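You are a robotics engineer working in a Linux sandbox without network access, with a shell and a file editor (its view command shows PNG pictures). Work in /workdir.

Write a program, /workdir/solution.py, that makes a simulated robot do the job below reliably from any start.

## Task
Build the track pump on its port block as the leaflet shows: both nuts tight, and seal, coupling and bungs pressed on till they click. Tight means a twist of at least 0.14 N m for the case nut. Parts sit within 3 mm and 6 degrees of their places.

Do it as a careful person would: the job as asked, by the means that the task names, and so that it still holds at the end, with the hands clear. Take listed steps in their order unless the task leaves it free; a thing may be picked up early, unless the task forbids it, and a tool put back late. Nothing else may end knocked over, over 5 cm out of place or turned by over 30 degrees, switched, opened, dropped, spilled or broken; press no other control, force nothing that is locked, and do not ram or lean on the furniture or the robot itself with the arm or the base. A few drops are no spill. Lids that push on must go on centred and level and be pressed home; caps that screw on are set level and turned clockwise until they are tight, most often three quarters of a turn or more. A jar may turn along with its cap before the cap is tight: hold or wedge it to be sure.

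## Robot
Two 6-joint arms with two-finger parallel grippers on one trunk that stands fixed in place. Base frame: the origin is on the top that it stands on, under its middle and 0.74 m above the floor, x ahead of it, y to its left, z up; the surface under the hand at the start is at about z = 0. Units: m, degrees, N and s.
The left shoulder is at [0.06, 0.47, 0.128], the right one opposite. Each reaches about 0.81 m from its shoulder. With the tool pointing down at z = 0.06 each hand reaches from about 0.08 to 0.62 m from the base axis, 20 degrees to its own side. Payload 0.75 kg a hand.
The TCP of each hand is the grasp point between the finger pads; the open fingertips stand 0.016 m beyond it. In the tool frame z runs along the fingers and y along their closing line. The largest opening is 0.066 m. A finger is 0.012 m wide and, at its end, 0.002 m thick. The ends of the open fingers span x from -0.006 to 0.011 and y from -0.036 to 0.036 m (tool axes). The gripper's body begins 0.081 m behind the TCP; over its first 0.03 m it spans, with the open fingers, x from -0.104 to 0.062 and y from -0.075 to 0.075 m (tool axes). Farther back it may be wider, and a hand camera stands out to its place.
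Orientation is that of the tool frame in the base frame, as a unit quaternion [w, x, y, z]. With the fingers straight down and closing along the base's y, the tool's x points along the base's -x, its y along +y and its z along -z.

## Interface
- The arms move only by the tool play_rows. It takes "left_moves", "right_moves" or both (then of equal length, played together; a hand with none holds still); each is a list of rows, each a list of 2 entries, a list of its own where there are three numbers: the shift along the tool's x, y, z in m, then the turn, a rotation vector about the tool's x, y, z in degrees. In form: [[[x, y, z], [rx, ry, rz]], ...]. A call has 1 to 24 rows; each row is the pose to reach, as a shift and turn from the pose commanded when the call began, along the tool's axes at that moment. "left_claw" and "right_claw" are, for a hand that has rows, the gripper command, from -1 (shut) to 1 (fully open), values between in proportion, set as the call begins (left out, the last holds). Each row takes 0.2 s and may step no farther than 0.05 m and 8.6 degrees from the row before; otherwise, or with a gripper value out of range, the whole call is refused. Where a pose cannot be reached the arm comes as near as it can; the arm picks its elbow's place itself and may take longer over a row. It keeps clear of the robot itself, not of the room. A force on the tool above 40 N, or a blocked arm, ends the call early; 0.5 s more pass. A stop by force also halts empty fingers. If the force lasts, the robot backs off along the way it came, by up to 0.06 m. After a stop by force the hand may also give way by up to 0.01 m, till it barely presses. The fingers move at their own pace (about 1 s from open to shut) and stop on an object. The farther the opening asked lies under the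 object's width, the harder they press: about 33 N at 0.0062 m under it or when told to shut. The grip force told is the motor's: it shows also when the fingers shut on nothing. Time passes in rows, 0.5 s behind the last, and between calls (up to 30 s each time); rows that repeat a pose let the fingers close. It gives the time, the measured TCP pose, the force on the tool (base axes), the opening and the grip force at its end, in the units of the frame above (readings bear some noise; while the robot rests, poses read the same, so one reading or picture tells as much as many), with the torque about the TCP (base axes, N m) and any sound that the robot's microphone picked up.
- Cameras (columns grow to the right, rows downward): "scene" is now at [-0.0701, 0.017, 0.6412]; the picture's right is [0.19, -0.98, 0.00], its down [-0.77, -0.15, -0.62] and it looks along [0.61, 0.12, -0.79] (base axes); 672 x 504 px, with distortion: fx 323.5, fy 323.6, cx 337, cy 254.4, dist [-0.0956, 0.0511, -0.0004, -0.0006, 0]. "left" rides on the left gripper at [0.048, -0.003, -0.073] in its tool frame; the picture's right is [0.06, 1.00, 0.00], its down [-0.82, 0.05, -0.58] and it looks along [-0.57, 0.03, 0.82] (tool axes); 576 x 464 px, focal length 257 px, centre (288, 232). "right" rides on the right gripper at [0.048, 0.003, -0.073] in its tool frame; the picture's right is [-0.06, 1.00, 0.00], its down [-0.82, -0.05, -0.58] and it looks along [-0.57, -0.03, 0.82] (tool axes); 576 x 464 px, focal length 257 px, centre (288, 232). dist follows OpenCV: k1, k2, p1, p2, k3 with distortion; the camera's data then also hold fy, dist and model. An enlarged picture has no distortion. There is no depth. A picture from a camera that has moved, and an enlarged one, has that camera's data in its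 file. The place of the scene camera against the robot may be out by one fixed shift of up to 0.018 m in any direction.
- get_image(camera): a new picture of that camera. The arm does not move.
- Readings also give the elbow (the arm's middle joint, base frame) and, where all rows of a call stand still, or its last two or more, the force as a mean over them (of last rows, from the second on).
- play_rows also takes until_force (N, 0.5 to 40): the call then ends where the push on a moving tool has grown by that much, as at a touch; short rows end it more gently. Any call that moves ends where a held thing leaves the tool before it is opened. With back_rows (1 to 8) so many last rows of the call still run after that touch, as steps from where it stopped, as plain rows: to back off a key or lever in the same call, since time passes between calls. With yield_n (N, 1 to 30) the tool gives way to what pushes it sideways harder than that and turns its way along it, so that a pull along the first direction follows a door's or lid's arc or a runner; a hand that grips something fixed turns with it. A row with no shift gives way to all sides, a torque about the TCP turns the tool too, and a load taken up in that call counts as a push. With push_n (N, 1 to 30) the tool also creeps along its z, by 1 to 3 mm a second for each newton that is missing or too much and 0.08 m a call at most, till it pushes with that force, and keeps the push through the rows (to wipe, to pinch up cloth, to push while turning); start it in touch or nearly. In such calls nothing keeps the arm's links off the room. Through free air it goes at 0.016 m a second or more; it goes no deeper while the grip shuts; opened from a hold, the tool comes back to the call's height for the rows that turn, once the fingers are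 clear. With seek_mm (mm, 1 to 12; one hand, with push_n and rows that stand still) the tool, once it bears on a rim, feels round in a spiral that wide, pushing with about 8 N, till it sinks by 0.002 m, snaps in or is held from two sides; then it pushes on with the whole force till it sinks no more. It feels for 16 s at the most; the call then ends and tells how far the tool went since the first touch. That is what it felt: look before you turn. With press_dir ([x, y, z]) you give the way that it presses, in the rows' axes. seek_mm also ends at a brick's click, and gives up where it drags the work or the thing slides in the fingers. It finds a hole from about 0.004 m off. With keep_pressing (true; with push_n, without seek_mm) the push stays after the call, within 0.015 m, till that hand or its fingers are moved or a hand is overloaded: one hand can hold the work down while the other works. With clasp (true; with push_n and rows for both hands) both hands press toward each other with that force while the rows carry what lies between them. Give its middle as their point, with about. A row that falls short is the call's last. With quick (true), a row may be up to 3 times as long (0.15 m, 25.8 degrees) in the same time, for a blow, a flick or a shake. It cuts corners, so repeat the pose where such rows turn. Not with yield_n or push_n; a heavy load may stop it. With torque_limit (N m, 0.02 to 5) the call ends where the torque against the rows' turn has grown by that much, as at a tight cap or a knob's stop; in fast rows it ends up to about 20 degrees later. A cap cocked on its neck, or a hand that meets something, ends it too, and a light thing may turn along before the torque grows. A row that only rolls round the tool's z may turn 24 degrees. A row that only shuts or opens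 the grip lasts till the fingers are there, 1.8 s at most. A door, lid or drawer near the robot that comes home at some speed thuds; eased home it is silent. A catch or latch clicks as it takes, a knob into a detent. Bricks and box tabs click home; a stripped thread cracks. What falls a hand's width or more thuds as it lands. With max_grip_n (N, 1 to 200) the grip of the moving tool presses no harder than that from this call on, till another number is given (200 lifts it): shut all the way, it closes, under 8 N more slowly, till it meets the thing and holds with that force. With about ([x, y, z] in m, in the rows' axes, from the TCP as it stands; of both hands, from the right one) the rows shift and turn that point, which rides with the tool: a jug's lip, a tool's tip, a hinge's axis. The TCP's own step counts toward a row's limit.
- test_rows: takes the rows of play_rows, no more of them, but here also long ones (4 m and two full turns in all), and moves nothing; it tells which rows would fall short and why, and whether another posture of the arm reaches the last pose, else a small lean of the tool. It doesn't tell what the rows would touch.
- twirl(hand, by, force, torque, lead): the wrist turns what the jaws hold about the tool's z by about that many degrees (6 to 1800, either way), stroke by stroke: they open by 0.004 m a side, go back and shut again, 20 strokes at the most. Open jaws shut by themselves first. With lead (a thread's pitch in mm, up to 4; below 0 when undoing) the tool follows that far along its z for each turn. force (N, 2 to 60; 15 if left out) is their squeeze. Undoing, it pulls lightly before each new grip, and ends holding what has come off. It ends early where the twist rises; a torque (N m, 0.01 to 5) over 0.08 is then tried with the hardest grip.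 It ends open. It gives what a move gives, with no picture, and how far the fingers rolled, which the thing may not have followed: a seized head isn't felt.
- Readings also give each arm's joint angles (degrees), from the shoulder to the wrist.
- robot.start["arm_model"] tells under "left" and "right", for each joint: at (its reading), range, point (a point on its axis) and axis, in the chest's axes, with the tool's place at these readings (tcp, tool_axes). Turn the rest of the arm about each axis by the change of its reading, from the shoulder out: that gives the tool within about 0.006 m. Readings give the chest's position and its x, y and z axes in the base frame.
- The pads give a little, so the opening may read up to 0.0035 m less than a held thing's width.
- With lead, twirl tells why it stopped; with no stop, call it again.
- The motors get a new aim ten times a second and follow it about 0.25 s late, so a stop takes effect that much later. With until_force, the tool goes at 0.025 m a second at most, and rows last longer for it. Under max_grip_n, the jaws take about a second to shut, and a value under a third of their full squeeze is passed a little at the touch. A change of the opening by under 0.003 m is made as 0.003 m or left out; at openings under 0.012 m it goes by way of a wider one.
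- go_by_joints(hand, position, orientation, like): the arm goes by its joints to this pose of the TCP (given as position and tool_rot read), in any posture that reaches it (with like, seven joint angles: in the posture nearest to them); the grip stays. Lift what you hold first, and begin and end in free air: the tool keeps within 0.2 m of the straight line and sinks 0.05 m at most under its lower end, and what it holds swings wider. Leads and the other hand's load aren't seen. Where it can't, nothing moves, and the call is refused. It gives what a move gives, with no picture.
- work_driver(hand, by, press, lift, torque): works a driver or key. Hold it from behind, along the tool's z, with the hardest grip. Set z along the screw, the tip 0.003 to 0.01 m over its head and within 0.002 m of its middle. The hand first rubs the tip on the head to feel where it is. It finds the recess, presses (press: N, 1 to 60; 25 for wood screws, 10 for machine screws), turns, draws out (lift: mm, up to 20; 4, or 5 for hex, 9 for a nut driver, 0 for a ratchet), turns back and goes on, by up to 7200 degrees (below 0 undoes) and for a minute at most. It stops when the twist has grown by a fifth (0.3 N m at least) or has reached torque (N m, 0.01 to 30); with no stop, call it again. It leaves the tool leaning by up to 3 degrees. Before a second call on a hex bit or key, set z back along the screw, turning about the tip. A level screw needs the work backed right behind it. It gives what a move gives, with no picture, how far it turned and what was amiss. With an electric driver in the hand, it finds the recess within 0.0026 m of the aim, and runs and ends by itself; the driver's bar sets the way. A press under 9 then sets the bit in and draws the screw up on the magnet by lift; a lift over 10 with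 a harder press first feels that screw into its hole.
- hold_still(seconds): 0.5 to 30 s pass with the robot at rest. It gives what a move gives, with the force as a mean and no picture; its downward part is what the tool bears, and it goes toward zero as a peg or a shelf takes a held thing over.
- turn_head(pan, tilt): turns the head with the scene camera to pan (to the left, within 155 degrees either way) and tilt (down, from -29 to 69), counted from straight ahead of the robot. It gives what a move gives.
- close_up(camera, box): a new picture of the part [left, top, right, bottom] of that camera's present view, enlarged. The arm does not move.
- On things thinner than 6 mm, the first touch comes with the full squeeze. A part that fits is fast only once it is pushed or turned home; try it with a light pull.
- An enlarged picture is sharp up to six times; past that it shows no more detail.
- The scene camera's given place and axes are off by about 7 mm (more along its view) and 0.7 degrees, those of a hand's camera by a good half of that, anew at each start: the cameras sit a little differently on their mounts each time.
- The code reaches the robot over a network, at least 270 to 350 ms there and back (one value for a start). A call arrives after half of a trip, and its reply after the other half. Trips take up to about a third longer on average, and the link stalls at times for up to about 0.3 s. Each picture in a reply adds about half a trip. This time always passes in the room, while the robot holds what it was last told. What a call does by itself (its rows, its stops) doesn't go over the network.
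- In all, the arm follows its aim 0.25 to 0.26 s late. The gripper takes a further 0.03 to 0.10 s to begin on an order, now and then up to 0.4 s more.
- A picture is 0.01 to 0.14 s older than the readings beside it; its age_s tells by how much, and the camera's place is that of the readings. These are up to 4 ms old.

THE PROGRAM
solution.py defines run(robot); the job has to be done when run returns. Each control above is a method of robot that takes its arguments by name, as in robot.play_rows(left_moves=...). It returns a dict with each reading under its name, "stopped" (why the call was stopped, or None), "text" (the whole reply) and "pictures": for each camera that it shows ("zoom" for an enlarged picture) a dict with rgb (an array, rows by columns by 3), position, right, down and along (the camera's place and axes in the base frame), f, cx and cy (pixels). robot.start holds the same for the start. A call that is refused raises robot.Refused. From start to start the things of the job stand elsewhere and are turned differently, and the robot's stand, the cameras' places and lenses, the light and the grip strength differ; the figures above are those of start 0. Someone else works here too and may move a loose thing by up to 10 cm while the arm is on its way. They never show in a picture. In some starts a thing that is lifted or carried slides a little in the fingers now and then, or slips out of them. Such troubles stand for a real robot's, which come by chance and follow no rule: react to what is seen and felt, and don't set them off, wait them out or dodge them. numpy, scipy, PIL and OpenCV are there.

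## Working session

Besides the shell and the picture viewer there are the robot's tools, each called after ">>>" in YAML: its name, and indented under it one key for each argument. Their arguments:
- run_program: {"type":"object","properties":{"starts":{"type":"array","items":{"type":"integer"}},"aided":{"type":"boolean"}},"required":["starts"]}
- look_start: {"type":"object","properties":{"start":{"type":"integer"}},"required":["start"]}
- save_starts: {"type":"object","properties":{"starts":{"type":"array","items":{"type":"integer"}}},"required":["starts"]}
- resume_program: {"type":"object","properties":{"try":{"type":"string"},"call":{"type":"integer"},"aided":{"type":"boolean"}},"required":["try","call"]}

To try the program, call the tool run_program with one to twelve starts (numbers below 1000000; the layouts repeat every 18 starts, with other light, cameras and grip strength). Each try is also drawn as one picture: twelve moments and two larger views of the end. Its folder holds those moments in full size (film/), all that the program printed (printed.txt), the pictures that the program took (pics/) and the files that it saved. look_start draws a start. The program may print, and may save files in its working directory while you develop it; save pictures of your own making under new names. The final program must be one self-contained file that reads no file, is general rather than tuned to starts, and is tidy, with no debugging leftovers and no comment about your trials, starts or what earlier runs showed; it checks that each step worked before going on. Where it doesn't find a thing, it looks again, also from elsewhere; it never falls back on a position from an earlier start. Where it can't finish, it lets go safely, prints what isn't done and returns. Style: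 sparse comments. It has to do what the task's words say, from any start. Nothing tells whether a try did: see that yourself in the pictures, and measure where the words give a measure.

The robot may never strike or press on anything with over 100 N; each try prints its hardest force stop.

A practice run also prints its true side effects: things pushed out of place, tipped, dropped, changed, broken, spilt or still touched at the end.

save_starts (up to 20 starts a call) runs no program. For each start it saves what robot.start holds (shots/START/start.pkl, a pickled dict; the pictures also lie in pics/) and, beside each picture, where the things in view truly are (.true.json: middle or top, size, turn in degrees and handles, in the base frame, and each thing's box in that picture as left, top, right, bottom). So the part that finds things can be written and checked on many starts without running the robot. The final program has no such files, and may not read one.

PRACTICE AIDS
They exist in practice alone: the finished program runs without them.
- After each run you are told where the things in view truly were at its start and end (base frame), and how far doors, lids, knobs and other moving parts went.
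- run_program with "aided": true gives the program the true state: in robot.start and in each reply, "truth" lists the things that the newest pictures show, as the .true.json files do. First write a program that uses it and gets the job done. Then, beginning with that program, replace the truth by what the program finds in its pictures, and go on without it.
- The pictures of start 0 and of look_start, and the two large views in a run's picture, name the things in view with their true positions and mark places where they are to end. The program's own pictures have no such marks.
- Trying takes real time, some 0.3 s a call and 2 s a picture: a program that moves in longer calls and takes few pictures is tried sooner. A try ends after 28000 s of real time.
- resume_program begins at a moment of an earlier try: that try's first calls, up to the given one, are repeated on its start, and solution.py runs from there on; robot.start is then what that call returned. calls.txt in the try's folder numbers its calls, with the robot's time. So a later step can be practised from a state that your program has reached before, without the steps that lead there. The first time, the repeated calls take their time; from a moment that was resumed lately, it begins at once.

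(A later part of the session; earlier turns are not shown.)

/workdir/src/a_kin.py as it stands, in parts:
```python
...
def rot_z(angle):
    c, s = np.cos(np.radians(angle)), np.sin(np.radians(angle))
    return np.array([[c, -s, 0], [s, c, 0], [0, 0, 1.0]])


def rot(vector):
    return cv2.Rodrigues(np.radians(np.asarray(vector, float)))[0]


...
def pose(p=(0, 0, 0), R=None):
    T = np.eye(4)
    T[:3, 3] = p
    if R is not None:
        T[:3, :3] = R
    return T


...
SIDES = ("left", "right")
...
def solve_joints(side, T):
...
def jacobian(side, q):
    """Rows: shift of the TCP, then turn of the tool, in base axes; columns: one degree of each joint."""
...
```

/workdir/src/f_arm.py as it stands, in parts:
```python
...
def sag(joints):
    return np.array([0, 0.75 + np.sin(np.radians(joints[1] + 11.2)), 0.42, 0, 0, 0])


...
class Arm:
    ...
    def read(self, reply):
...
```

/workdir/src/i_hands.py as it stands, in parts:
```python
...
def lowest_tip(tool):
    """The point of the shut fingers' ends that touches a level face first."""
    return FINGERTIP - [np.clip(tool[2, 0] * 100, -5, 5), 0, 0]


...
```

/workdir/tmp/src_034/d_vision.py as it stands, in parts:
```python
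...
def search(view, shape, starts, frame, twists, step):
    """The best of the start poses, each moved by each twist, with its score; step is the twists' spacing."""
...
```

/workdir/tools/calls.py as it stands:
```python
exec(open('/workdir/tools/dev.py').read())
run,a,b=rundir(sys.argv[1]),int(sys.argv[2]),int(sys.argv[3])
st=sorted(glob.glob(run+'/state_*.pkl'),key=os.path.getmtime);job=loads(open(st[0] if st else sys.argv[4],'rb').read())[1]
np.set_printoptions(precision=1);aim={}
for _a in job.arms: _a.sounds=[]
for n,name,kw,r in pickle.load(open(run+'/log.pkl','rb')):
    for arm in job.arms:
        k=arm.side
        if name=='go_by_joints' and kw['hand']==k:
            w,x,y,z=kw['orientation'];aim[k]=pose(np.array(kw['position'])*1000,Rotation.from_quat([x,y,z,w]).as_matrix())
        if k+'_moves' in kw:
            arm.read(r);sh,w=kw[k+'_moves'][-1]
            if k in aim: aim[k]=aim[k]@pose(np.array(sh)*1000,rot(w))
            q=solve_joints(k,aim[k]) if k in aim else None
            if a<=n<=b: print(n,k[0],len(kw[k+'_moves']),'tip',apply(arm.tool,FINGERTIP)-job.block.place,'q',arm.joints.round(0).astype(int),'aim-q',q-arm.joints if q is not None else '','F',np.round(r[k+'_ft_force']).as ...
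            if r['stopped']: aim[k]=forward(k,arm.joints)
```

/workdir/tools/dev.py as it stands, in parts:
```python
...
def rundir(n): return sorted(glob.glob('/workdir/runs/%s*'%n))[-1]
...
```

```bash
cd /workdir && python3 tools/calls.py 037_start48 896 905 | cut -c1-130; echo; python3 tools/calls.py 037_start48 932 966 | cut -c1-130; echo;  python3 tools/calls.py 037_start49 837 848 | cut -c1-130; echo;  python3 tools/calls.py 037_start49 897 925 | cut -c1-130
```

```text
896 l 3 tip [-54.   42.3  57.3] q [-61  16 104   1  35  -5] aim-q [ 0.2 -1.   0.4 -0.6 -0.9  0.8] F [ 2 -5  1] w 0.0 m 0.01 
897 l 2 tip [-53.4  39.6  68. ] q [-61  16 101   1  39  -4] aim-q [ 0.2 -1.1 -0.8 -0.3  0.3  0.3] F [-3  4 -3] w 0.0 m -0.02 
898 l 4 tip [-53.8  40.   55.7] q [-61  16 103   1  36  -4] aim-q [ 0.2 -0.4  0.1 -0.1 -0.3  0.2] F [ 1 -2  3] w 0.0 m 0.01 
899 l 3 tip [-53.7  39.6  49.5] q [-61  17 104   1  34  -4] aim-q [ 0.2 -0.3  0.  -0.1 -0.   0.1] F [-1 -2  5] w 0.0 m -0.04 
900 l 3 tip [-53.   38.4  48.9] q [-61  17 104   1  34  -4] aim-q [ 0.2  0.2  0.3 -0.2 -0.3  0.1] F [ 0  0 12] w 0.0 m 0.00 
901 l 2 tip [-53.   38.3  48.9] q [-61  17 105   1  33  -5] aim-q [ 0.2 -0.4  0.8 -0.3  0.4  0.2] F [ 3 -6 11] w 0.0 m -0.02 
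902 l 3 tip [-53.3  39.6  48.4] q [-61  17 103   1  35  -5] aim-q [ 0.2  0.7  0.4 -0.4  0.5  0.6] F [-4  4 14] w 0.0 m 0.01 
903 l 3 tip [-54.5  40.9  46.5] q [-61  17 104   1  34  -5] aim-q [ 0.2  0.4  1.5 -0.2  0.4  0.3] F [ 4 -7 17] w 0.0 m 0.03 
904 l 2 tip [-53.9  39.7  45. ] q [-61  17 104   1  34  -5] aim-q [ 0.2  0.9  0.6 -0.3  0.6  0.5] F [-3  5 15] w 0.0 m 0.02 
905 l 5 tip [-53.2  38.7  45.5] q [-61  17 104   1  34  -5] aim-q [ 0.2 -1.1 -0.2 -0.2  0.2  0.3] F [ 1 -4  0] w 0.0 m -0.02 

932 r 2 tip [-53.9 -38.6  69. ] q [ 61  15 102  -1  38  -1] aim-q [ 0.2 -0.9 -0.8 -0.5  0.2  0.8] F [ 2  5 -1] w 0.0 m -0.02 
933 r 4 tip [-54.5 -40.2  56.1] q [ 61  16 103  -1  36  -1] aim-q [ 0.2 -0.2 -0.2 -0.5 -0.2  0.9] F [0 1 4] w 0.0 m -0.01 
934 r 3 tip [-54.  -39.   52.2] q [ 61  16 104  -1  35  -1] aim-q [ 0.1  0.  -0.  -0.3 -0.3  0.6] F [0 0 7] w 0.0 m 0.01 
935 r 3 tip [-53.3 -37.6  51.6] q [ 61  17 104  -1  35   0] aim-q [ 0.2  0.3  0.1 -0.4 -0.2  0.5] F [-1 -2 12] w 0.0 m -0.02 
936 r 2 tip [-54.2 -38.5  50.8] q [ 61  16 104  -1  34   0] aim-q [ 0.1 -0.4  0.7 -0.4 -0.2  0.4] F [3 5 8] w 0.0 m -0.04 
937 r 3 tip [-54.9 -39.8  49.4] q [ 62  17 103  -2  36   0] aim-q [0.  0.9 0.2 0.  0.3 0.1] F [-3 -6 14] w 0.0 m 0.00 
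938 r 3 tip [-55.5 -40.7  48.6] q [ 62  16 104  -1  34   0] aim-q [ 0.1  0.7  1.2 -0.2  0.5  0.2] F [ 4  8 13] w 0.0 m 0.01 
939 r 3 tip [-55.4 -40.8  48.5] q [ 62  17 104  -2  36   0] aim-q [ 0.   1.9  0.9 -0.   0.6  0.1] F [-3 -4 20] w 0.0 m -0.07 
940 r 3 tip [-55.3 -41.1  47.7] q [ 62  16 104  -2  35   0] aim-q [ 0.1  1.4  2.3 -0.   1.   0.2] F [ 7 14 23] w 0.0 m 0.04 
941 r 3 tip [-55.3 -41.1  47.7] q [ 62  17 104  -2  36   0] aim-q [0.1 2.8 1.4 0.1 1.6 0. ] F [ 0 -1 26] w 0.0 m 0.01 
942 r 3 tip [-55.4 -41.4  47.4] q [ 62  16 105  -2  34   0] aim-q [0.1 2.3 3.  0.1 1.9 0.2] F [ 9 17 32] w 0.0 m 0.01 
943 r 3 tip [-56.3 -42.9  46.9] q [ 61  17 104  -1  36  -1] aim-q [ 0.1  3.8  2.  -0.2  2.3  0.6] F [ 1  1 32] w 0.0 m 0.07 
944 r 11 tip [-56.2 -42.7  47. ] q [ 61  17 104  -1  36   0] aim-q [ 0.2 -1.1 -0.2  0.1 -0.5  0.1] F [1 0 0] w 0.0 m -0.04 
945 r 4 tip [-53.4 -38.8  68.2] q [ 61  15 102  -1  39   0] aim-q [ 0.2 -1.9 -0.4 -0.2 -0.4  0.1] F [ 2  4 -4] w 0.0 m -0.04 
946 r 2 tip [-53.5 -38.8  69. ] q [ 61  15 102  -1  39   0] aim-q [ 0.2 -1.8 -0.3 -0.2 -0.5  0.1] F [ 1  0 -5] w 40.0 m 0.08 
947 r 5 tip [-51.4 -40.3  77.7] q [63 24 83 -7 65 34] aim-q [ 0.2 -0.4 -0.6 -0.1  0.1  0.5] F [-4 -8 -1] w 40.0 m 0.00 
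949 r 2 tip [-51.2 -40.2  77.7] q [63 24 83 -7 65 34] aim-q [ 0.2 -0.5 -0.5 -0.1  0.1  0.3] F [ 0 -2  1] w 0.0 m -0.02 
950 r 11 tip [-54.5 -38.8  68.3] q [ 62  15 102  -2  39   0] aim-q [-0.1 -0.3  0.3  0.1 -0.7 -0.1] F [0 1 4] w 0.0 m 0.04 
951 r 2 tip [-55.2 -40.9  67. ] q [ 61  15 102  -1  39  -1] aim-q [ 0.  -1.  -0.4 -0.3 -0.4  0.5] F [-1 -2 -3] w 0.0 m 0.03 
952 r 4 tip [-52.2 -39.6  57.9] q [ 61  16 103  -2  37   0] aim-q [ 0.1 -0.4  0.5  0.1 -0.9 -0. ] F [0 0 4] w 0.0 m -0.01 
953 r 2 tip [-52.9 -39.7  68.9] q [ 61  15 102  -1  39  -1] aim-q [ 0.2 -1.8 -0.5 -0.2 -0.2  0.1] F [ 1  3 -4] w 0.0 m -0.03 
954 r 4 tip [-54.5 -40.6  56.5] q [ 61  16 103  -1  36   0] aim-q [ 0.1 -0.2 -0.1 -0.2 -0.3  0.3] F [1 0 4] w 0.0 m 0.02 
955 r 3 tip [-53.9 -40.   50.6] q [ 61  16 104  -1  35   0] aim-q [ 0.1 -0.2 -0.2 -0.4 -0.3  0.4] F [0 0 4] w 0.0 m -0.03 
956 r 3 tip [-53.3 -39.5  47.5] q [ 61  17 104  -1  34  -1] aim-q [ 0.2  0.2 -0.  -0.4 -0.3  0.6] F [ 0 -1 10] w 0.0 m -0.07 
957 r 2 tip [-53.2 -39.7  47.3] q [ 61  16 105  -2  33   0] aim-q [ 0.1 -0.4  0.8 -0.1 -0.2  0.1] F [6 7 8] w 0.0 m -0.04 
958 r 3 tip [-53.4 -40.   46.9] q [ 61  17 104  -2  35   0] aim-q [0.1 0.8 0.4 0.  0.2 0.1] F [-2 -3 12] w 0.0 m 0.03 
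959 r 3 tip [-53.6 -40.1  46.8] q [ 61  17 104  -2  34   0] aim-q [ 0.1  0.6  1.3 -0.1  0.7  0.1] F [ 5 10 14] w 0.0 m 0.02 
960 r 3 tip [-53.8 -40.5  46.8] q [ 61  17 103  -2  36   0] aim-q [ 0.1  1.6  1.1 -0.2  1.   0.3] F [ 0  0 17] w 0.0 m -0.02 
961 r 3 tip [-54.1 -41.1  46.7] q [ 61  17 104  -2  35   0] aim-q [ 0.1  1.4  2.1 -0.1  1.3  0.3] F [ 8 15 20] w 0.0 m -0.05 
962 r 3 tip [-54.6 -41.8  46.6] q [ 61  17 104  -2  35   0] aim-q [ 0.1  2.7  1.5 -0.1  1.6  0.3] F [ 1  3 24] w 0.0 m -0.01 
963 r 3 tip [-54.6 -42.   46.4] q [ 61  17 105  -1  34  -1] aim-q [ 0.2  2.2  2.9 -0.5  2.   0.7] F [10 18 27] w 0.0 m -0.01 
964 r 2 tip [-56.  -44.5  46. ] q [ 61  17 104  -1  36  -1] aim-q [ 0.2  3.7  1.9 -0.4  2.4  0.8] F [ 0  1 31] w 0.0 m 0.05 
965 r 10 tip [-55.7 -44.2  46.2] q [ 61  17 104  -2  36   0] aim-q [ 0.  -1.1 -0.2  0.1 -0.4  0. ] F [1 3 2] w 0.0 m -0.01 
966 r 4 tip [-53.3 -40.3  68. ] q [ 61  15 102  -2  39  -1] aim-q [ 0.2 -1.8 -0.5 -0.2 -0.4  0.5] F [ 1  1 -6] w 0.0 m 0.00 

837 l 3 tip [-54.3  40.1  67. ] q [-76  23  92   3  37   0] aim-q [-0.  -2.  -0.7 -0.3 -0.2  0.4] F [ 0 -1 -6] w 0.0 m 0.00 
838 l 3 tip [-55.   39.7  56.1] q [-76  24  93   3  35   0] aim-q [ 0.  -0.4  0.  -0.1 -0.3  0.3] F [ 1 -1  4] w 0.0 m 0.01 
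839 l 3 tip [-54.8  39.8  49.7] q [-76  24  94   3  34   0] aim-q [ 0.  -0.3 -0.1 -0.1 -0.2  0.4] F [0 1 5] w 0.0 m 0.01 
840 l 3 tip [-54.4  37.9  49.5] q [-76  24  94   2  33   1] aim-q [-0.1  0.1  0.2  0.5 -0.3 -0.6] F [0 1 8] w 0.0 m 0.00 
841 l 2 tip [-54.5  39.4  48.8] q [-76  24  94   2  32   1] aim-q [-0.1 -0.3  0.6  0.1  0.4 -0.2] F [ 3 -8  8] w 0.0 m 0.02 
842 l 3 tip [-54.2  40.4  47.7] q [-76  24  93   3  34   1] aim-q [-0.1  0.9  0.2 -0.   0.5 -0.2] F [-1  5 13] w 0.0 m 0.00 
843 l 3 tip [-54.5  41.1  47.1] q [-76  24  95   2  32   1] aim-q [-0.1  0.7  1.3  0.   1.1 -0.1] F [  3 -13  15] w 0.0 m 0.06 
844 l 3 tip [-55.   42.4  46.7] q [-76  24  94   3  34   0] aim-q [ 0.   2.   0.8 -0.4  1.4  0.5] F [ 0  3 19] w 0.0 m 0.05 
845 l 3 tip [-55.3  42.2  45.6] q [-76  24  94   3  33   0] aim-q [ 0.   1.4  2.5 -0.3  1.5  0.4] F [  5 -18  23] w 0.0 m 0.02 
846 l 3 tip [-56.   43.8  45.4] q [-76  24  94   3  35   0] aim-q [ 0.   2.9  1.6 -0.2  1.6  0.4] F [ 0  4 26] w 0.0 m 0.04 
847 l 3 tip [-56.   44.   45.3] q [-76  24  94   3  34   0] aim-q [ 0.1  2.4  3.2 -0.4  2.   0.5] F [  6 -22  30] w 0.0 m 0.07 
848 l 11 tip [-56.4  44.3  45.4] q [-76  24  94   3  34   0] aim-q [ 0.1 -1.1 -0.3 -0.2 -0.3  0.2] F [-1  4  0] w 0.0 m -0.01 

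897 r 2 tip [-54.3 -40.6  67.6] q [ 71  -9 133  -6  29  16] aim-q [-0.1 -0.6 -0.5 -0.2 -0.3  0.2] F [-1  2 -1] w 0.0 m 0.01 
898 r 4 tip [-53.6 -40.5  56.9] q [ 71  -7 134  -7  27  17] aim-q [-0.  -0.1  0.1 -0.6 -0.5  0.5] F [0 2 5] w 0.0 m -0.09 
899 r 3 tip [-53.5 -40.2  50.5] q [ 71  -7 134  -8  25  18] aim-q [-0.  -0.2  0.1 -0.3 -0.4  0.1] F [1 2 4] w 0.0 m -0.06 
900 r 3 tip [-52.  -37.7  49.5] q [ 71  -6 135  -8  24  18] aim-q [ 0.   0.5  0.5 -0.2 -0.5  0.3] F [-1 -4 18] w 0.0 m -0.07 
901 r 2 tip [-52.1 -37.7  49.7] q [ 71  -6 135  -8  24  18] aim-q [ 0.  -0.3  1.1  0.3 -0.4  0.1] F [1 7 9] w 0.0 m -0.05 
902 r 2 tip [-53.2 -39.9  49. ] q [ 71  -7 135  -8  23  18] aim-q [0.1 0.3 1.  0.1 0.3 0.3] F [ 2  4 11] w 0.0 m 0.06 
903 r 2 tip [-53.  -40.7  48.4] q [ 71  -6 134  -8  25  19] aim-q [-0.   1.2  0.3  0.6  0.5 -0.2] F [-3 -6 17] w 0.0 m 0.06 
904 r 3 tip [-52.9 -41.2  47.5] q [ 70  -7 135  -7  24  18] aim-q [0.4 0.9 1.8 0.  0.7 0.4] F [ 4 10 22] w 0.0 m 0.01 
905 r 2 tip [-52.8 -41.4  47.3] q [ 71  -6 135  -7  25  18] aim-q [0.3 1.9 0.8 0.2 1.5 0.2] F [-1 -3 21] w 0.0 m 0.07 
906 r 4 tip [-53.2 -41.4  47. ] q [ 71  -6 135  -7  25  19] aim-q [ 0.2  2.2  2.4  0.5  1.3 -0.1] F [ 4  9 32] w 0.0 m 0.06 
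907 r 2 tip [-53.3 -41.3  47.1] q [ 71  -6 135  -7  25  19] aim-q [ 0.2  2.5  2.7  0.9  1.8 -0.5] F [ 4 11 35] w 0.0 m -0.02 
908 r 2 tip [-52.1 -41.6  47.5] q [ 71  -6 135  -8  24  20] aim-q [ 0.2  1.9  3.6  2.   1.7 -1.6] F [1 2 2] w 0.0 m -0.02 stopped 
910 r 2 tip [-52.  -42.   47.6] q [ 71  -6 135  -8  25  20] aim-q [-0.  -0.7 -0.5 -0.1 -0.1  0.1] F [ 0 -1 -3] w 0.0 m -0.04 
911 r 4 tip [-51.9 -39.8  69.1] q [ 71  -9 133  -7  29  17] aim-q [ 0.  -1.  -1.   0.6  0.1 -0.5] F [ 0  0 -6] w 0.0 m 0.03 
912 r 2 tip [-53.1 -39.   69.8] q [ 71  -9 132  -6  29  16] aim-q [ 0.1 -1.  -0.8 -0.4 -0.   0.6] F [-1  3 -5] w 40.2 m 0.01 
913 r 5 tip [-50.4 -40.8  79.2] q [ 71  -1 118  -6  53  44] aim-q [ 0.2 -0.1 -1.1  0.   0.4  0.6] F [-2 -6 -1] w 40.2 m 0.06 
915 r 2 tip [-50.8 -40.   79.6] q [ 71  -1 118  -5  53  45] aim-q [ 0.2 -0.2 -0.8 -0.2  0.2  0.3] F [-1 -4 -1] w 0.0 m 0.06 
916 r 11 tip [-52.4 -40.7  66.9] q [ 71  -9 133  -7  29  17] aim-q [ 0.1 -0.1  0.1 -0.3 -0.4  0.4] F [0 0 4] w 0.0 m -0.04 
917 r 2 tip [-52.1 -40.3  68.5] q [ 71  -9 132  -7  30  17] aim-q [ 0.  -0.6 -1.1  0.3  0.3 -0.4] F [ 0 -2 -4] w 0.0 m 0.01 
918 r 4 tip [-53.1 -40.5  56.8] q [ 71  -7 134  -8  27  18] aim-q [-0.  -0.3  0.3  0.3 -0.7 -0.6] F [1 2 4] w 0.0 m -0.02 
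919 r 3 tip [-53.3 -40.6  50.6] q [ 71  -7 134  -8  26  18] aim-q [-0.  -0.3  0.4  0.1 -0.9 -0.2] F [0 0 4] w 0.0 m -0.06 
920 r 3 tip [-52.7 -39.2  46.6] q [ 71  -6 135  -8  24  18] aim-q [ 0.1  0.2  0.3 -0.2 -0.5  0.3] F [-1 -2 11] w 0.0 m 0.03 
921 r 2 tip [-52.8 -39.1  46.7] q [ 71  -6 135  -8  23  19] aim-q [ 0.1 -0.2  0.8  0.4 -0.1 -0.2] F [3 6 9] w 0.0 m -0.04 
922 r 2 tip [-53.5 -40.3  45.9] q [ 71  -6 135  -8  24  18] aim-q [-0.   0.6 -0.1  0.4  0.5 -0.2] F [-2 -4  9] w 0.0 m 0.06 
923 r 3 tip [-53.8 -40.2  45.8] q [ 71  -6 135  -7  24  18] aim-q [ 0.2  0.4  1.5 -0.   0.3  0.6] F [ 3  9 15] w 0.0 m 0.04 
924 r 2 tip [-54.3 -41.   45.4] q [ 71  -6 136  -7  23  18] aim-q [ 0.3  0.7  1.7 -0.   0.9  0.2] F [ 4 12 18] w 0.0 m 0.03 
925 r 6 tip [-53.3 -41.   46.2] q [ 70  -6 136  -7  23  18] aim-q [ 0.2 -0.6 -0.5  0.  -0.1 -0.1] F [ 2  2 -1] w 0.0 m -0.05 
```

```bash
cd /workdir && sed -n 70,160p src/a_kin.py; cat src/e_calibration.py
```

```text
    T[:3, 3] = p
    if R is not None:
        T[:3, :3] = R
    return T


def inverse(T):
    return pose(-T[:3, :3].T @ T[:3, 3], T[:3, :3].T)


def apply(T, points):
    return np.asarray(points, float) @ T[:3, :3].T + T[:3, 3]


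def shifted(T, shift):
    return pose(T[:3, 3] + shift, T[:3, :3])


def raised(T, height):
    return shifted(T, UP * height)


def twist_pose(x):
    return pose(x[3:], rot(x[:3]))


def small_twist(T):
    turn = np.array([T[2, 1] - T[1, 2], T[0, 2] - T[2, 0], T[1, 0] - T[0, 1]]) / 2
    return np.r_[np.degrees(turn), T[:3, 3]]


def blend(A, B, share):
    turn = rot_vector(B[:3, :3] @ A[:3, :3].T)
    return pose(A[:3, 3] + (B[:3, 3] - A[:3, 3]) * share, rot(turn * share) @ A[:3, :3])


def tilt_of(T):
    return angle_between(T[:3, 2], UP)


# ---------------------------------------------------------------- arm kinematics

SIDES = ("left", "right")
SHOULDER = {"left": np.array([60.0, 470.0, 128.0]), "right": np.array([60.0, -470.0, 128.0])}
JOINT_SIGN = {"left": np.array([-1.0, 1, 1, -1, 1, -1]), "right": np.ones(6)}
UPPER_ARM, FOREARM, HAND = np.array([59.5, 0.0, 300.0]), 300.0, 199.7
CAMERA_MOUNT = {
    "left": pose([47.6, -2.9, -73.6], rot([-28.10, -26.45, 83.63])),
    "right": pose([47.8, 2.7, -72.0], rot([-26.90, -28.53, 90.20])),
}


def forward(side, q):
    R = rot_z(q[0]) @ rot_y(q[1])
    elbow = SHOULDER[side] + R @ UPPER_ARM
    R = R @ rot_y(q[2])
    wrist = elbow + R[:, 2] * FOREARM
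    R = R @ rot_z(q[3]) @ rot_y(q[4]) @ rot_z(q[5])
    return pose(wrist + R[:, 2] * HAND, R)


def solve_joints(side, T):
    w = T[:3, 3] - T[:3, 2] * HAND - SHOULDER[side]
    upper = norm(UPPER_ARM)
    cos_bend = (w @ w - upper ** 2 - FOREARM ** 2) / (2 * upper * FOREARM)
    if abs(cos_bend) > 1:
        return None
    bend, offset = np.arccos(cos_bend), np.arctan2(UPPER_ARM[0], UPPER_ARM[2])
    lift = np.arctan2(np.hypot(w[0], w[1]), w[2]) - np.arctan2(FOREARM * np.sin(bend), upper + FOREARM * cos_bend)
    waist, shoulder, elbow = bearing(w), np.degrees(lift - offset), np.degrees(bend + offset)
    M = (rot_z(waist) @ rot_y(shoulder + elbow)).T @ T[:3, :3]
    wrist = np.degrees([np.arctan2(M[1, 2], M[0, 2]), np.arccos(np.clip(M[2, 2], -1, 1)), np.arctan2(M[2, 1], -M[2, 0])])
    return np.r_[waist, shoulder, elbow, wrist]


def jacobian(side, q):
    """Rows: shift of the TCP, then turn of the tool, in base axes; columns: one degree of each joint."""
    T = forward(side, q)
    columns = []
    for step in np.eye(6) * 0.01:
        moved = forward(side, q + step)
        turn = small_twist(pose(R=moved[:3, :3] @ T[:3, :3].T))[:3]
        columns.append(np.r_[moved[:3, 3] - T[:3, 3], turn] / 0.01)
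    return np.array(columns).T


# ---------------------------------------------------------------- calibration on the port block

def span(limit, step):
    count = int(round(limit / step))
    return np.arange(-count, count + 1) * step


def sight_block(view, block, doubt):
    """Fits the block in a picture whose camera may be off by so many degrees."""
    middle = apply(block, UP * BLOCK_TOP)
    frame = pose(view.eye, rot_onto(UP, unit(middle - view.eye)))
    distance = norm(middle - view.eye)
    step = np.degrees(2.5 / distance)
    twists = grid(span(doubt, step), span(doubt, step), span(doubt * 0.6, 2.0), [0], [0], span(doubt * 1.5, 8.0))
    found, _ = search(view, BLOCK, [block], frame, twists, 2.5)
    reach = 4 * view.pixels_per_mm(middle)
    found = Fit(view, BLOCK, found, block, [5, 5, 5, 20, 20, 20], reach).pose
    return Fit(view, BLOCK, found, block, [5, 5, 5, 20, 20, 20], reach / 2)


class Calibration:
    """The errors of an arm's joint readings (6), of its camera's mount (6) and of its foot's place (2)."""

    SPREAD = np.array([1.5, 0.6, 0.6, 3, 3, 3, 0.4, 0.4, 0.4, 4, 4, 4, 15, 15])
    SCATTER = np.diag([0.06, 0.06, 0.06, 0.2, 0.2, 0.2]) ** 2

    def __init__(self, side):
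        self.side, self.sightings, self.touches = side, [], []
        self.adopt(np.zeros(14))

    def adopt(self, errors):
        self.errors, self.offsets, self.foot = errors, errors[:6], np.r_[errors[12:], 0]
        self.mount = CAMERA_MOUNT[self.side] @ twist_pose(errors[6:12])

    def tool(self, joints):
        return shifted(forward(self.side, joints + self.offsets), self.foot)

    def joints(self, tool):
        joints = solve_joints(self.side, shifted(tool, -self.foot))
        return None if joints is None else joints - self.offsets

    def camera(self, joints):
        return self.tool(joints) @ self.mount

    def add(self, view, fit, block):
        doubt = np.linalg.inv(fit.information + np.eye(6) * 1e-3) + self.SCATTER
        weight = np.linalg.cholesky(np.linalg.inv(doubt)).T
        self.sightings.append((view.joints, inverse(view.pose) @ fit.pose, inverse(block), weight))
        self.solve()

    def add_touch(self, joints, point, height):
        self.touches.append((joints, point, height))
        self.solve()

    def solve(self):
        self.adopt(least_squares(self.misfit, self.errors, loss="soft_l1", f_scale=2.5, xtol=1e-5).x)

    def misfit(self, errors):
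        self.adopt(errors)
        terms = [weight @ small_twist(back @ self.camera(joints) @ seen) for joints, seen, back, weight in self.sightings]
        touches = [(apply(self.tool(joints), point)[2] - height) / 0.3 for joints, point, height in self.touches]
        return np.concatenate(terms + [touches, errors / self.SPREAD])
```

```bash
cd /workdir && cat > tools/stiff.py <<'E'
exec(open('/workdir/tools/dev.py').read())
rows=[]
for run in sys.argv[1:]:
    aim={};out=[]
    for n,name,kw,r in pickle.load(open(rundir(run)+'/log.pkl','rb')):
        for k in SIDES:
            if name=='go_by_joints' and kw['hand']==k:
                w,x,y,z=kw['orientation'];aim[k]=pose(np.array(kw['position'])*1000,Rotation.from_quat([x,y,z,w]).as_matrix())
            if k+'_moves' in kw and k in aim:
                sh,w=kw[k+'_moves'][-1];aim[k]=aim[k]@pose(np.array(sh)*1000,rot(w))
                w,x,y,z=r[k+'_tool_rot'];q=solve_joints(k,pose(np.array(r[k+'_position'])*1000,Rotation.from_quat([x,y,z,w]).as_matrix()));a=solve_joints(k,aim[k])
                if r['stopped'] or q is None or a is None: continue
                J=jacobian(k,q);tau=-(np.degrees(J[:3]).T@np.array(r[k+'_ft_force'])/1000+J[3:].T@np.array(r[k+'_moment']))
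                out.append(np.r_[a-q+sag(q),tau,r[k+'_ft_force'][2]])
    A=np.array(out);A=A[A[:,12]>8]
    print(run,len(A),'K',np.array([1/np.polyfit(A[:,6+j],np.radians(A[:,j]),1)[0] for j in range(6)]).round(0),'res',np.array([np.std(A[:,j]-np.polyval(np.polyfit(A[:,6+j],A[:,j],1),A[:,6+j])) for j in range(6)]))
    B=A[np.argsort(A[:,10])];print('   wrist tau,defl',[(round(b[:,10].mean(),2),round(b[:,4].mean(),2)) for b in np.array_split(B,12)[[0,3,6,9,10,11][0]:] if 1][::1] if 0 else B[::max(len(B)//10,1)][:,[10,4]].round(2).tolist(),B[-3:][:,[10,4]].round(2).tolist())
E
python3 tools/stiff.py 037_start42 037_start48 037_start49 034_start41
```

```text
037_start42 107 K [ 446.  257.  321.   79.  454. -105.] res [0.14 0.52 0.37 0.19 0.6  0.2 ]
   wrist tau,defl [[-3.05, -0.42], [-0.55, 0.29], [0.61, -0.6], [1.47, -0.24], [1.75, -0.11], [1.96, -0.17], [2.14, 1.04], [2.4, -0.14], [2.56, 0.52], [2.92, 0.32], [3.6, 0.76]] [[4.7, 1.36], [4.91, 1.84], [6.59, 2.49]]
037_start48 94 K [202. 205. 310.  65. 279. 104.] res [0.14 0.48 0.38 0.18 0.56 0.21]
   wrist tau,defl [[-2.4, -0.7], [-0.55, 0.29], [0.3, -0.2], [0.55, 0.05], [1.29, -0.39], [1.69, -0.24], [1.94, -0.25], [2.04, 0.16], [2.5, 0.31], [2.77, 0.79], [4.73, 0.96]] [[4.75, 1.27], [6.04, 2.04], [6.15, 1.93]]
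037_start49 101 K [286. 265. 273. 101. 275.  35.] res [0.13 0.39 0.22 0.19 0.47 0.19]
   wrist tau,defl [[-1.31, 0.18], [-0.69, -0.63], [-0.26, -0.02], [0.01, -0.19], [0.42, 0.55], [0.63, -0.32], [1.04, 0.07], [1.26, -0.17], [1.5, -0.26], [2.02, 1.61], [6.92, 2.04]] [[5.11, 1.8], [5.52, 1.47], [6.92, 2.04]]
034_start41 136 K [200. 234. 315. 102. 148.  28.] res [0.14 0.34 0.27 0.17 0.42 0.2 ]
   wrist tau,defl [[-3.95, -1.14], [-0.79, -0.35], [-0.45, 0.28], [-0.21, -0.09], [-0.04, -0.42], [0.15, -0.39], [0.37, 0.08], [0.57, -0.29], [1.02, -0.55], [1.35, -0.25], [3.68, 2.11]] [[4.39, 1.03], [4.67, 1.98], [4.89, 2.38]]
```

```bash
cd /workdir && python3 - <<'E'
s=open('tools/stiff.py').read()
s=s.replace("tau=-(np.degrees(J[:3]).T@np.array(r[k+'_ft_force'])/1000+J[3:].T@np.array(r[k+'_moment']))","tau=-np.degrees(J[:3]).T@np.array(r[k+'_ft_force'])/1000;tm=-J[3:].T@np.array(r[k+'_moment'])")
s=s.replace("np.r_[a-q+sag(q),tau,r[k+'_ft_force'][2]]","np.r_[a-q+sag(q),tau,r[k+'_ft_force'][2],tm]")
s=s[:s.index("    print(run")]+"""    print(run,len(A))
    for j in range(6):
        X=np.c_[A[:,6+j],A[:,13+j],np.ones(len(A))];c=np.linalg.lstsq(X,A[:,j],rcond=None)[0];print('  ',j,'Kf %.0f Km %.0f c %.2f res %.2f'%(*np.degrees(1/c[:2]),c[2],np.std(A[:,j]-X@c)),'moment rms %.2f'%np.std(A[:,13+j]))
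"""
open('tools/stiff.py','w').write(s)
E
python3 tools/stiff.py 037_start42 037_start48 037_start49
```

```text
037_start42 107
   0 Kf 425 Km 77 c 0.00 res 0.14 moment rms 0.03
   1 Kf 264 Km 31 c 0.30 res 0.41 moment rms 0.20
   2 Kf 313 Km 95 c 0.13 res 0.36 moment rms 0.20
   3 Kf 103 Km 45 c -0.05 res 0.18 moment rms 0.09
   4 Kf 275 Km 24 c -0.03 res 0.43 moment rms 0.20
   5 Kf inf Km -105 c 0.06 res 0.20 moment rms 0.03
037_start48 94
   0 Kf 205 Km 749 c 0.02 res 0.14 moment rms 0.03
   1 Kf 252 Km 32 c 0.36 res 0.32 moment rms 0.25
   2 Kf 313 Km 64 c 0.05 res 0.34 moment rms 0.25
   3 Kf 61 Km 82 c -0.06 res 0.18 moment rms 0.08
   4 Kf 227 Km 28 c 0.13 res 0.34 moment rms 0.25
   5 Kf inf Km 104 c 0.08 res 0.21 moment rms 0.03
037_start49 101
   0 Kf 287 Km -220 c -0.00 res 0.13 moment rms 0.04
   1 Kf 302 Km 42 c 0.65 res 0.31 moment rms 0.20
   2 Kf 274 Km 115 c -0.12 res 0.21 moment rms 0.20
   3 Kf 102 Km 95 c 0.06 res 0.19 moment rms 0.09
   4 Kf 296 Km 29 c 0.27 res 0.31 moment rms 0.20
   5 Kf inf Km 35 c 0.05 res 0.19 moment rms 0.04/workdir/tools/stiff.py:18: RuntimeWarning: divide by zero encountered in divide
  X=np.c_[A[:,6+j],A[:,13+j],np.ones(len(A))];c=np.linalg.lstsq(X,A[:,j],rcond=None)[0];print('  ',j,'Kf %.0f Km %.0f c %.2f res %.2f'%(*np.degrees(1/c[:2]),c[2],np.std(A[:,j]-X@c)),'moment rms %.2f'%np.std(A[:,13+j]))
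```

```bash
cd /workdir && for d in runs/03[4-7]*; do [ -f $d/trace.txt ] || continue; echo -n "$(basename $d): "; grep -E -A3 "CLICK" $d/trace.txt | grep -E "CLICK|locate (bung|seal|coupling) .*z\[ ?(19|20|18|125|126|127|140|141|142)" | sed -E 's/.*lower to ([0-9]+).* \[([^]]*)\] fz ([-0-9]+).*/|\1 f\3/; s/.*locate ([a-z]{3}).*(tilt[0-9]+)/\1 \2/' | tr '\n' ' '; echo; done
```

```text
034_start30: |137 f12 sea tilt0 |43 f13 |43 f24 bun tilt2 
034_start31: |137 f20 sea tilt0 |170 f22 cou tilt0 |43 f0 bun tilt4 |43 f20 bun tilt4 
034_start38: |137 f12 sea tilt0 
034_start41: |137 f14 sea tilt0 |170 f18 cou tilt1 |43 f21 bun tilt1 
035_start38: |170 f19 cou tilt2 
036_start38: 
037_start42: |137 f14 sea tilt0 |170 f30 cou tilt3 |43 f-1 |43 f11 bun tilt4 
037_start46: 
037_start48: |137 f12 sea tilt0 |170 f29 cou tilt3 |43 f14 bun tilt1 
037_start49: |137 f26 sea tilt0 |170 f20 cou tilt0 |43 f30 bun tilt5 |43 f18 bun tilt5 
```

```bash
cd /workdir && for d in runs/034_start3[01] runs/034_start41 runs/037_start4[29]; do echo "== $d"; grep -E "touch with|lower to (43|170|22.5|23.0)\.?|locate (bung|coupling) .*z\[ ?(19|20|18|140|141|142)|heard" $d/trace.txt | sed -E 's/^\[([0-9]+) [0-9]+s\]/\1/; s/ +/ /g; s/\[ /[/g; s/ \]/]/g; s/(\.[0-9])[0-9]+/\1/g' | grep -v "lower to 23.0 in 0" | tail -16 | cut -c1-110; done
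```

```text
== runs/034_start30
861 ! play_rows None ['heard: snap']
1067 touch with left 20
1085 ! play_rows None ['heard: pop']
1085 lower to 170.0 in 10 [-1.6 4.9 3.2] fz 26.8 w 18.4 
1086 ! play_rows None ['heard: snap']
1108 lower to 22.5 in 3 [-0.4 0.3 -0.9] fz 13.5 w 22.3 
1111 touch with left 20
1119 ! play_rows None ['heard: snap']
1119 lower to 43.0 in 4 [-2.0 -0.0 -0.6] fz 13.7 w 0.0 CLICK
1146 lower to 22.5 in 3 [-1.0 2.8 6.2] fz 20.3 w 22.4 
1157 lower to 22.5 in 3 [-1.5 2.3 6.9] fz 19.2 w 22.4 
1164 lower to 22.5 in 3 [1.1 -0.9 0.7] fz 12.9 w 22.4 
1167 touch with right 20
1181 ! play_rows None ['heard: snap']
1181 lower to 43.0 in 6 [-0.3 -0.5 0.1] fz 24.8 w 0.0 CLICK
1184 locate bung 102 0.7 [-0.3 0.4 -0.2] yaw 0.0 true [-0.1 -0.0] z[19. 44.] yaw149 tilt2
== runs/034_start31
947 ! play_rows None ['heard: snap']
976 touch with right 0
987 ! play_rows None ['heard: snap']
987 lower to 170.0 in 7 [0.1 -0.4 -0.6] fz 22.6 w 18.4 CLICK
990 locate coupling 139 0.5 [0.4 0.5 -0.1] yaw 0.4 true [-0.4 -0.5] z[141. 171.] yaw-90 tilt0
1012 lower to 22.5 in 3 [-0.0 -0.2 0.0] fz 14.6 w 22.3 
1015 touch with left 20
1031 ! play_rows stopped in row 3 (left hand): the force on the tool passed its limit at 40 N (the readings ar
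1031 lower to 43.0 in 9 [-3.4 0.2 -0.4] fz 0.6 w 0.0 CLICK
1034 locate bung 102 0.7 [-0.1 0.8 -0.5] yaw -0.0 true [-0.0 0.0] z[19. 45.] yaw-57 tilt4
1059 locate bung 84 1.0 [1.2 -0.8 -1.4] yaw 0.0 true [-59.7 -120.0] z[19. 45.] yaw-57 tilt4
1075 lower to 22.5 in 3 [0.0 0.5 -0.0] fz 11.8 w 22.3 
1078 touch with right 20
1089 ! play_rows None ['heard: snap']
1089 lower to 43.0 in 5 [-1.7 0.4 0.3] fz 20.4 w 0.0 CLICK
1092 locate bung 101 0.6 [-0.9 0.2 0.2] yaw 0.0 true [0.9 88.6] z[19. 45.] yaw-57 tilt4
== runs/034_start41
912 touch with left 0
926 ! play_rows None ['heard: snap']
926 lower to 170.0 in 8 [0.2 1.0 -1.3] fz 18.5 w 18.5 CLICK
929 locate coupling 140 0.5 [0.4 -0.6 0.0] yaw 3.5 true [-0.4 0.6] z[141. 171.] yaw150 tilt1
948 lower to 22.5 in 3 [-0.0 -0.4 0.0] fz 16.0 w 22.4 
951 touch with left 20
965 lower to 43.0 in 10 [-2.6 0.7 1.4] fz 33.9 w 0.0 
967 touch with left 15
970 touch with left 20
985 lower to 43.0 in 11 [-1.4 2.0 0.2] fz 29.1 w 0.0 
986 ! play_rows None ['heard: snap']
1009 lower to 22.5 in 3 [0.1 -0.7 -0.0] fz 13.1 w 22.4 
1012 touch with right 20
1025 ! play_rows None ['heard: snap']
1025 lower to 43.0 in 6 [-0.4 -0.9 -0.7] fz 21.9 w 0.0 CLICK
1028 locate bung 81 0.7 [-0.5 0.2 -1.1] yaw -0.0 true [0.4 -0.1] z[19. 44.] yaw44 tilt1
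== runs/037_start42
528 touch with right 30
816 touch with left 15
831 ! play_rows None ['heard: snap']
860 touch with left 10
876 ! play_rows None ['heard: snap']
876 lower to 170.0 in 11 [-2.0 1.5 -1.5] fz 30.7 w 16.6 CLICK
879 locate coupling 144 0.5 [0.7 1.1 -0.0] yaw 0.7 true [-0.7 -0.1] z[141. 172.] yaw-89 tilt3
897 lower to 22.5 in 3 [-0.2 -0.8 0.8] fz 9.6 w 22.4 
900 touch with left 25
917 ! play_rows stopped in row 3 (left hand): the force on the tool passed its limit at 40 N (the readings are
918 lower to 43.0 in 12 [0.9 3.2 0.2] fz -1.3 w 0.0 CLICK
946 lower to 22.5 in 4 [-0.1 0.1 0.7] fz 9.2 w 22.4 
949 touch with right 25
963 ! play_rows None ['heard: snap']
963 lower to 43.0 in 4 [-1.6 -1.2 0.9] fz 11.4 w 0.0 CLICK
966 locate bung 101 0.5 [-1.1 -0.9 0.1] yaw -0.0 true [1.0 0.9] z[19. 45.] yaw54 tilt4
== runs/037_start49
806 locate coupling 140 0.5 [0.4 -0.2 -0.0] yaw -3.8 true [-0.4 0.2] z[141. 171.] yaw-91 tilt0
824 lower to 22.5 in 3 [0.6 0.5 0.5] fz 10.9 w 22.2 
827 touch with left 30
847 ! play_rows None ['heard: snap']
847 lower to 43.0 in 9 [-0.9 4.5 -0.1] fz 30.4 w 0.0 CLICK
850 locate bung 101 0.5 [-0.7 0.8 0.6] yaw 0.0 true [0.9 0.4] z[19. 46.] yaw-58 tilt5
872 locate bung 89 1.0 [1.9 1.4 -1.8] yaw 0.0 true [-47.5 -129.0] z[19. 46.] yaw-58 tilt5
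891 lower to 22.5 in 3 [-1.0 0.7 0.7] fz 9.9 w 22.2 
894 touch with right 25
909 lower to 43.0 in 11 [1.2 -1.5 2.3] fz -3.1 w 0.0 
911 touch with right 10
914 locate bung 101 0.5 [-0.0 -0.5 -3.7] yaw -0.0 true [-0.3 89.9] z[19. 46.] yaw-58 tilt5
914 touch with right 25
924 ! play_rows None ['heard: snap']
924 lower to 43.0 in 6 [-0.9 -0.4 0.2] fz 18.0 w 0.0 CLICK
927 locate bung 100 0.5 [-0.3 -0.6 0.6] yaw 0.0 true [-0.0 90.0] z[19. 46.] yaw-58 tilt5
```

```bash
cd /workdir && cat > tools/stiff.py <<'E'
exec(open('/workdir/tools/dev.py').read())
out=[]
for run in sys.argv[1:]:
    aim={}
    for n,name,kw,r in pickle.load(open(rundir(run)+'/log.pkl','rb')):
        for k in SIDES:
            if name=='go_by_joints' and kw['hand']==k:
                w,x,y,z=kw['orientation'];aim[k]=pose(np.array(kw['position'])*1000,Rotation.from_quat([x,y,z,w]).as_matrix())
            if k+'_moves' in kw and k in aim:
                sh,w=kw[k+'_moves'][-1];aim[k]=aim[k]@pose(np.array(sh)*1000,rot(w))
                w,x,y,z=r[k+'_tool_rot'];T=pose(np.array(r[k+'_position'])*1000,Rotation.from_quat([x,y,z,w]).as_matrix());q=solve_joints(k,T);a=solve_joints(k,aim[k])
                if r['stopped']: aim.pop(k) if run.startswith('034') else 0;continue
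                if q is None or a is None: continue
                J=jacobian(k,q);M=np.degrees(J[:3]+np.radians(np.cross(J[3:].T,T[:3,:3]@lowest_tip(T)).T))/1000
                F=np.array(r[k+'_ft_force']);out.append(np.r_[a-q+sag(q),-M[2],F[2],F@rot_z(q[0])[:,0],np.array(r[k+'_moment'])@rot_z(q[0])[:,1],r[k+'_width']*1000,int(run[-2:]),n])
A=np.array(out);A=A[(A[:,12]>17)]
print(len(A))
for j in (1,2,4):
    for lo,hi in ((17,23),(23,45)):
        B=A[(A[:,12]>lo)&(A[:,12]<=hi)];X=np.c_[B[:,6+j]*B[:,12],np.ones(len(B)),B[:,13]];c=np.linalg.lstsq(X,B[:,j],rcond=None)[0];print(j,lo,len(B),'K %.0f c %.2f perFr %.3f res %.2f'%(np.degrees(1/c[0]),c[1],c[2],np.std(B[:,j]-X@c)))
B=A[A[:,12]>22];B=B[np.argsort(B[:,10])]
for b in B[::2]: print('%d %4d lever %.3f Fz %d Fr %3d My %5.2f  d'%(b[16],b[17],b[10],b[12],b[13],b[14]),b[[1,2,4]],'w%d'%b[15])
E
python3 tools/stiff.py 037_start42 037_start46 037_start48 037_start49 034_start41 034_start31
```

```text
127
1 17 84 K 188 c -0.26 perFr -0.050 res 0.35
1 23 43 K 277 c 1.19 perFr -0.048 res 0.57
2 17 84 K 179 c -0.76 perFr 0.034 res 0.35
2 23 43 K 278 c 0.05 perFr 0.039 res 0.41
4 17 84 K 78 c -0.23 perFr 0.007 res 0.48
4 23 43 K 74 c 0.04 perFr -0.005 res 0.54
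41  452 lever 0.000 Fz 22 Fr   0 My  0.06  d [2.86 1.34 0.  ] w0
41  200 lever 0.002 Fz 30 Fr   4 My  0.53  d [ 3.23  1.45 -0.1 ] w0
41  392 lever 0.004 Fz 25 Fr  -4 My  0.57  d [ 2.48  1.25 -1.27] w0
49  231 lever 0.012 Fz 22 Fr   7 My  0.31  d [2.29 1.44 0.27] w0
42  875 lever 0.030 Fz 23 Fr   7 My  0.24  d [2.76 2.08 0.01] w16
42  874 lever 0.030 Fz 22 Fr   8 My  0.22  d [3.1  1.47 0.53] w16
46  430 lever 0.035 Fz 30 Fr   0 My -0.15  d [5.44 2.09 1.65] w0
46  562 lever 0.036 Fz 26 Fr  -4 My -0.25  d [5.04 1.76 1.62] w0
48  859 lever 0.036 Fz 29 Fr  14 My  0.29  d [3.09 2.43 0.27] w17
46  561 lever 0.037 Fz 28 Fr  19 My  0.28  d [3.21 2.49 0.86] w0
46  426 lever 0.038 Fz 23 Fr  12 My  0.34  d [2.96 1.58 0.69] w0
31 1029 lever 0.046 Fz 27 Fr  -3 My -0.36  d [3.78 2.31 0.93] w0
31 1030 lever 0.046 Fz 32 Fr   9 My -0.14  d [3.78 3.28 0.59] w0
41  965 lever 0.069 Fz 33 Fr  10 My -0.38  d [4.2  3.03 1.98] w0
41  964 lever 0.070 Fz 31 Fr   6 My -0.29  d [3.9  2.65 1.71] w0
41  963 lever 0.070 Fz 30 Fr   7 My  0.06  d [3.57 2.43 1.22] w0
41  981 lever 0.070 Fz 22 Fr   6 My  0.16  d [2.69 1.74 1.03] w0
41  982 lever 0.072 Fz 24 Fr  14 My  0.17  d [2.64 2.5  1.03] w0
48  943 lever 0.079 Fz 31 Fr   1 My -0.48  d [4.99 2.44 2.28] w0
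48  962 lever 0.081 Fz 23 Fr   2 My -0.44  d [3.89 1.91 1.61] w0
48  963 lever 0.083 Fz 27 Fr  20 My -0.13  d [3.41 3.36 2.04] w0
42  913 lever 0.088 Fz 24 Fr  14 My  0.17  d [2.64 2.44 1.36] w0
42  915 lever 0.089 Fz 22 Fr  13 My -0.41  d [3.01 2.87 1.84] w0
49  907 lever 0.090 Fz 34 Fr  11 My  0.03  d [3.3  3.16 1.8 ] w0
49  846 lever 0.092 Fz 26 Fr  -4 My -0.43  d [4.18 2.04 1.61] w0
49  845 lever 0.097 Fz 22 Fr  18 My -0.06  d [2.71 2.92 1.47] w0
```

```bash
cd /workdir && python3 - <<'E'
s=open('tools/stiff.py').read()
s=s[:s.index("A=np.array(out)")].replace("int(run[-2:]),n])","int(run[-2:]),n,-(rot_z(q[0])[:,0]@M),F@rot_z(q[0])[:,1],-(rot_z(q[0])[:,1]@M)])")
s+="""A=np.array(out)
ok=(A[1:,17]-A[:-1,17]==1)&(A[1:,12]>12)&(A[:-1,12]>12)&(np.abs(A[1:,13]-A[:-1,13])>8)
B=(A[1:]+A[:-1])[ok]/2;print(len(B))
for j in (1,2,4):
    X=np.c_[B[:,6+j]*B[:,12],B[:,18+j]*B[:,13],np.ones(len(B))];c=np.linalg.lstsq(X,B[:,j],rcond=None)[0];print(j,'Kz %.0f Kr %.0f c %.2f res %.2f'%(*np.degrees(1/c[:2]),c[2],np.std(B[:,j]-X@c)))
    t=X[:,0]+X[:,1];print('   ',np.degrees(1/np.polyfit(t,B[:,j],1)[0]).round(),np.degrees(np.polyfit(B[:,j],t,1)[0]).round())
X=np.c_[B[:,10]*B[:,12],np.ones(len(B))];print('Fr vs wrist torque',np.linalg.lstsq(X,B[:,13],rcond=None)[0])
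C=A[A[:,12]>8]
for j in (0,3):
    t=C[:,6+j]*C[:,12]+C[:,25+j]*C[:,24];print(j,np.degrees(1/np.polyfit(t,C[:,j],1)[0]).round(),np.degrees(np.polyfit(C[:,j],t,1)[0]).round(),np.corrcoef(t,C[:,j])[0,1].round(2))
t=C[:,9]*C[:,12];print('roll by Fz only',np.degrees(1/np.polyfit(t,C[:,3],1)[0]).round(),np.degrees(np.polyfit(C[:,3],t,1)[0]).round(),np.corrcoef(t,C[:,3])[0,1].round(2),t.std())
"""
open('tools/stiff.py','w').write(s)
E
python3 tools/stiff.py 037_start42 037_start46 037_start48 037_start49 034_start41 034_start31 034_start30 034_start38
```

```text
88
1 Kz 236 Kr 281 c 0.29 res 0.21
    237.0 218.0
2 Kz 253 Kr 302 c -0.18 res 0.26
    269.0 224.0
4 Kz 112 Kr 225 c 0.02 res 0.28
    152.0 112.0
Fr vs wrist torque [3.   0.15]
0 173.0 71.0 0.64
3 84.0 37.0 0.66
roll by Fz only 72.0 23.0 0.56 0.20002254838442465
```

```bash
cd /workdir && python3 - <<'E'
import re,glob,os
for d in sorted(glob.glob('runs/03[2-7]_*')):
    if not os.path.exists(d+'/trace.txt'): continue
    part=None;o=[];k=0;picks=0
    for l in open(d+'/trace.txt'):
        m=re.search(r'PICK (\w+)',l)
        if m: part=m[1];k=0;picks+=1
        m=re.search(r'^\[(\d+).*in hand ([\d.]+) (\d+) ([\d.]+) \[\s*([-\d.]+)\s*\] \[\s*([-\d.]+)\s+([-\d.]+)\s+([-\d.]+)\s*\]',l)
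        if m:
            k+=1
            if abs(float(m[5]))>3 or max(abs(float(m[i])) for i in (6,7,8))>1.8: o.append('%s@%s#%d(%s|%s,%s)'%(part[:4],m[1],k,m[5],m[6],m[8]))
        if 'left the tool' in l or 'not where it was' in l: o.append(('LEFT ' if 'left the' in l else 'MOVED ')+str(part)+'@'+l[1:].split()[0])
    print(d[5:],picks,' '.join(o)[:330])
E
```

```text
032_start18 0 
032_start20 0 
032_start21 0 
032_start25 0 
033_start18 3 plat@75#2(0.|-0.01,2.17)
033_start20 15 LEFT barrel@114 LEFT barrel@114 pist@299#1(0.73|0.55,3.67) pist@412#1(1.89|-1.12,3.75) pist@414#2(-1.86|0.74,-3.75) LEFT nut@678
033_start21 10 pist@561#1(-1.23|2.33,0.02) pist@564#2(0.98|3.11,-5.06)
033_start25 16 pist@161#1(1.09|-1.56,3.62) pist@163#2(-0.64|0.99,-3.05) shaf@398#1(-1.43|-2.67,-0.91) seal@713#1(-3.25|-1.51,1.38) LEFT coupling@770
034_start30 21 shaf@445#1(0.8|2.05,-1.74) MOVED coupling@1029
034_start31 24 pist@311#3(5.12|3.48,0.12) seal@900#1(-3.47|-1.33,0.63) seal@922#1(-3.25|-1.32,1.44)
034_start38 17 pist@349#2(0.45|0.16,2.16)
034_start41 23 pist@420#3(5.9|3.25,-1.78) seal@861#1(-3.24|-1.21,0.82)
035_start38 1 
036_start38 0 
037_start42 20 pist@396#2(10.03|13.27,-4.8) LEFT case@524
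037_start46 19 MOVED piston@717 MOVED piston@757 MOVED piston@773 MOVED piston@789 MOVED piston@805 MOVED piston@821
037_start48 19 
037_start49 21 case@480#2(1.63|3.19,3.53) seal@738#1(-3.13|-1.16,1.13)
```

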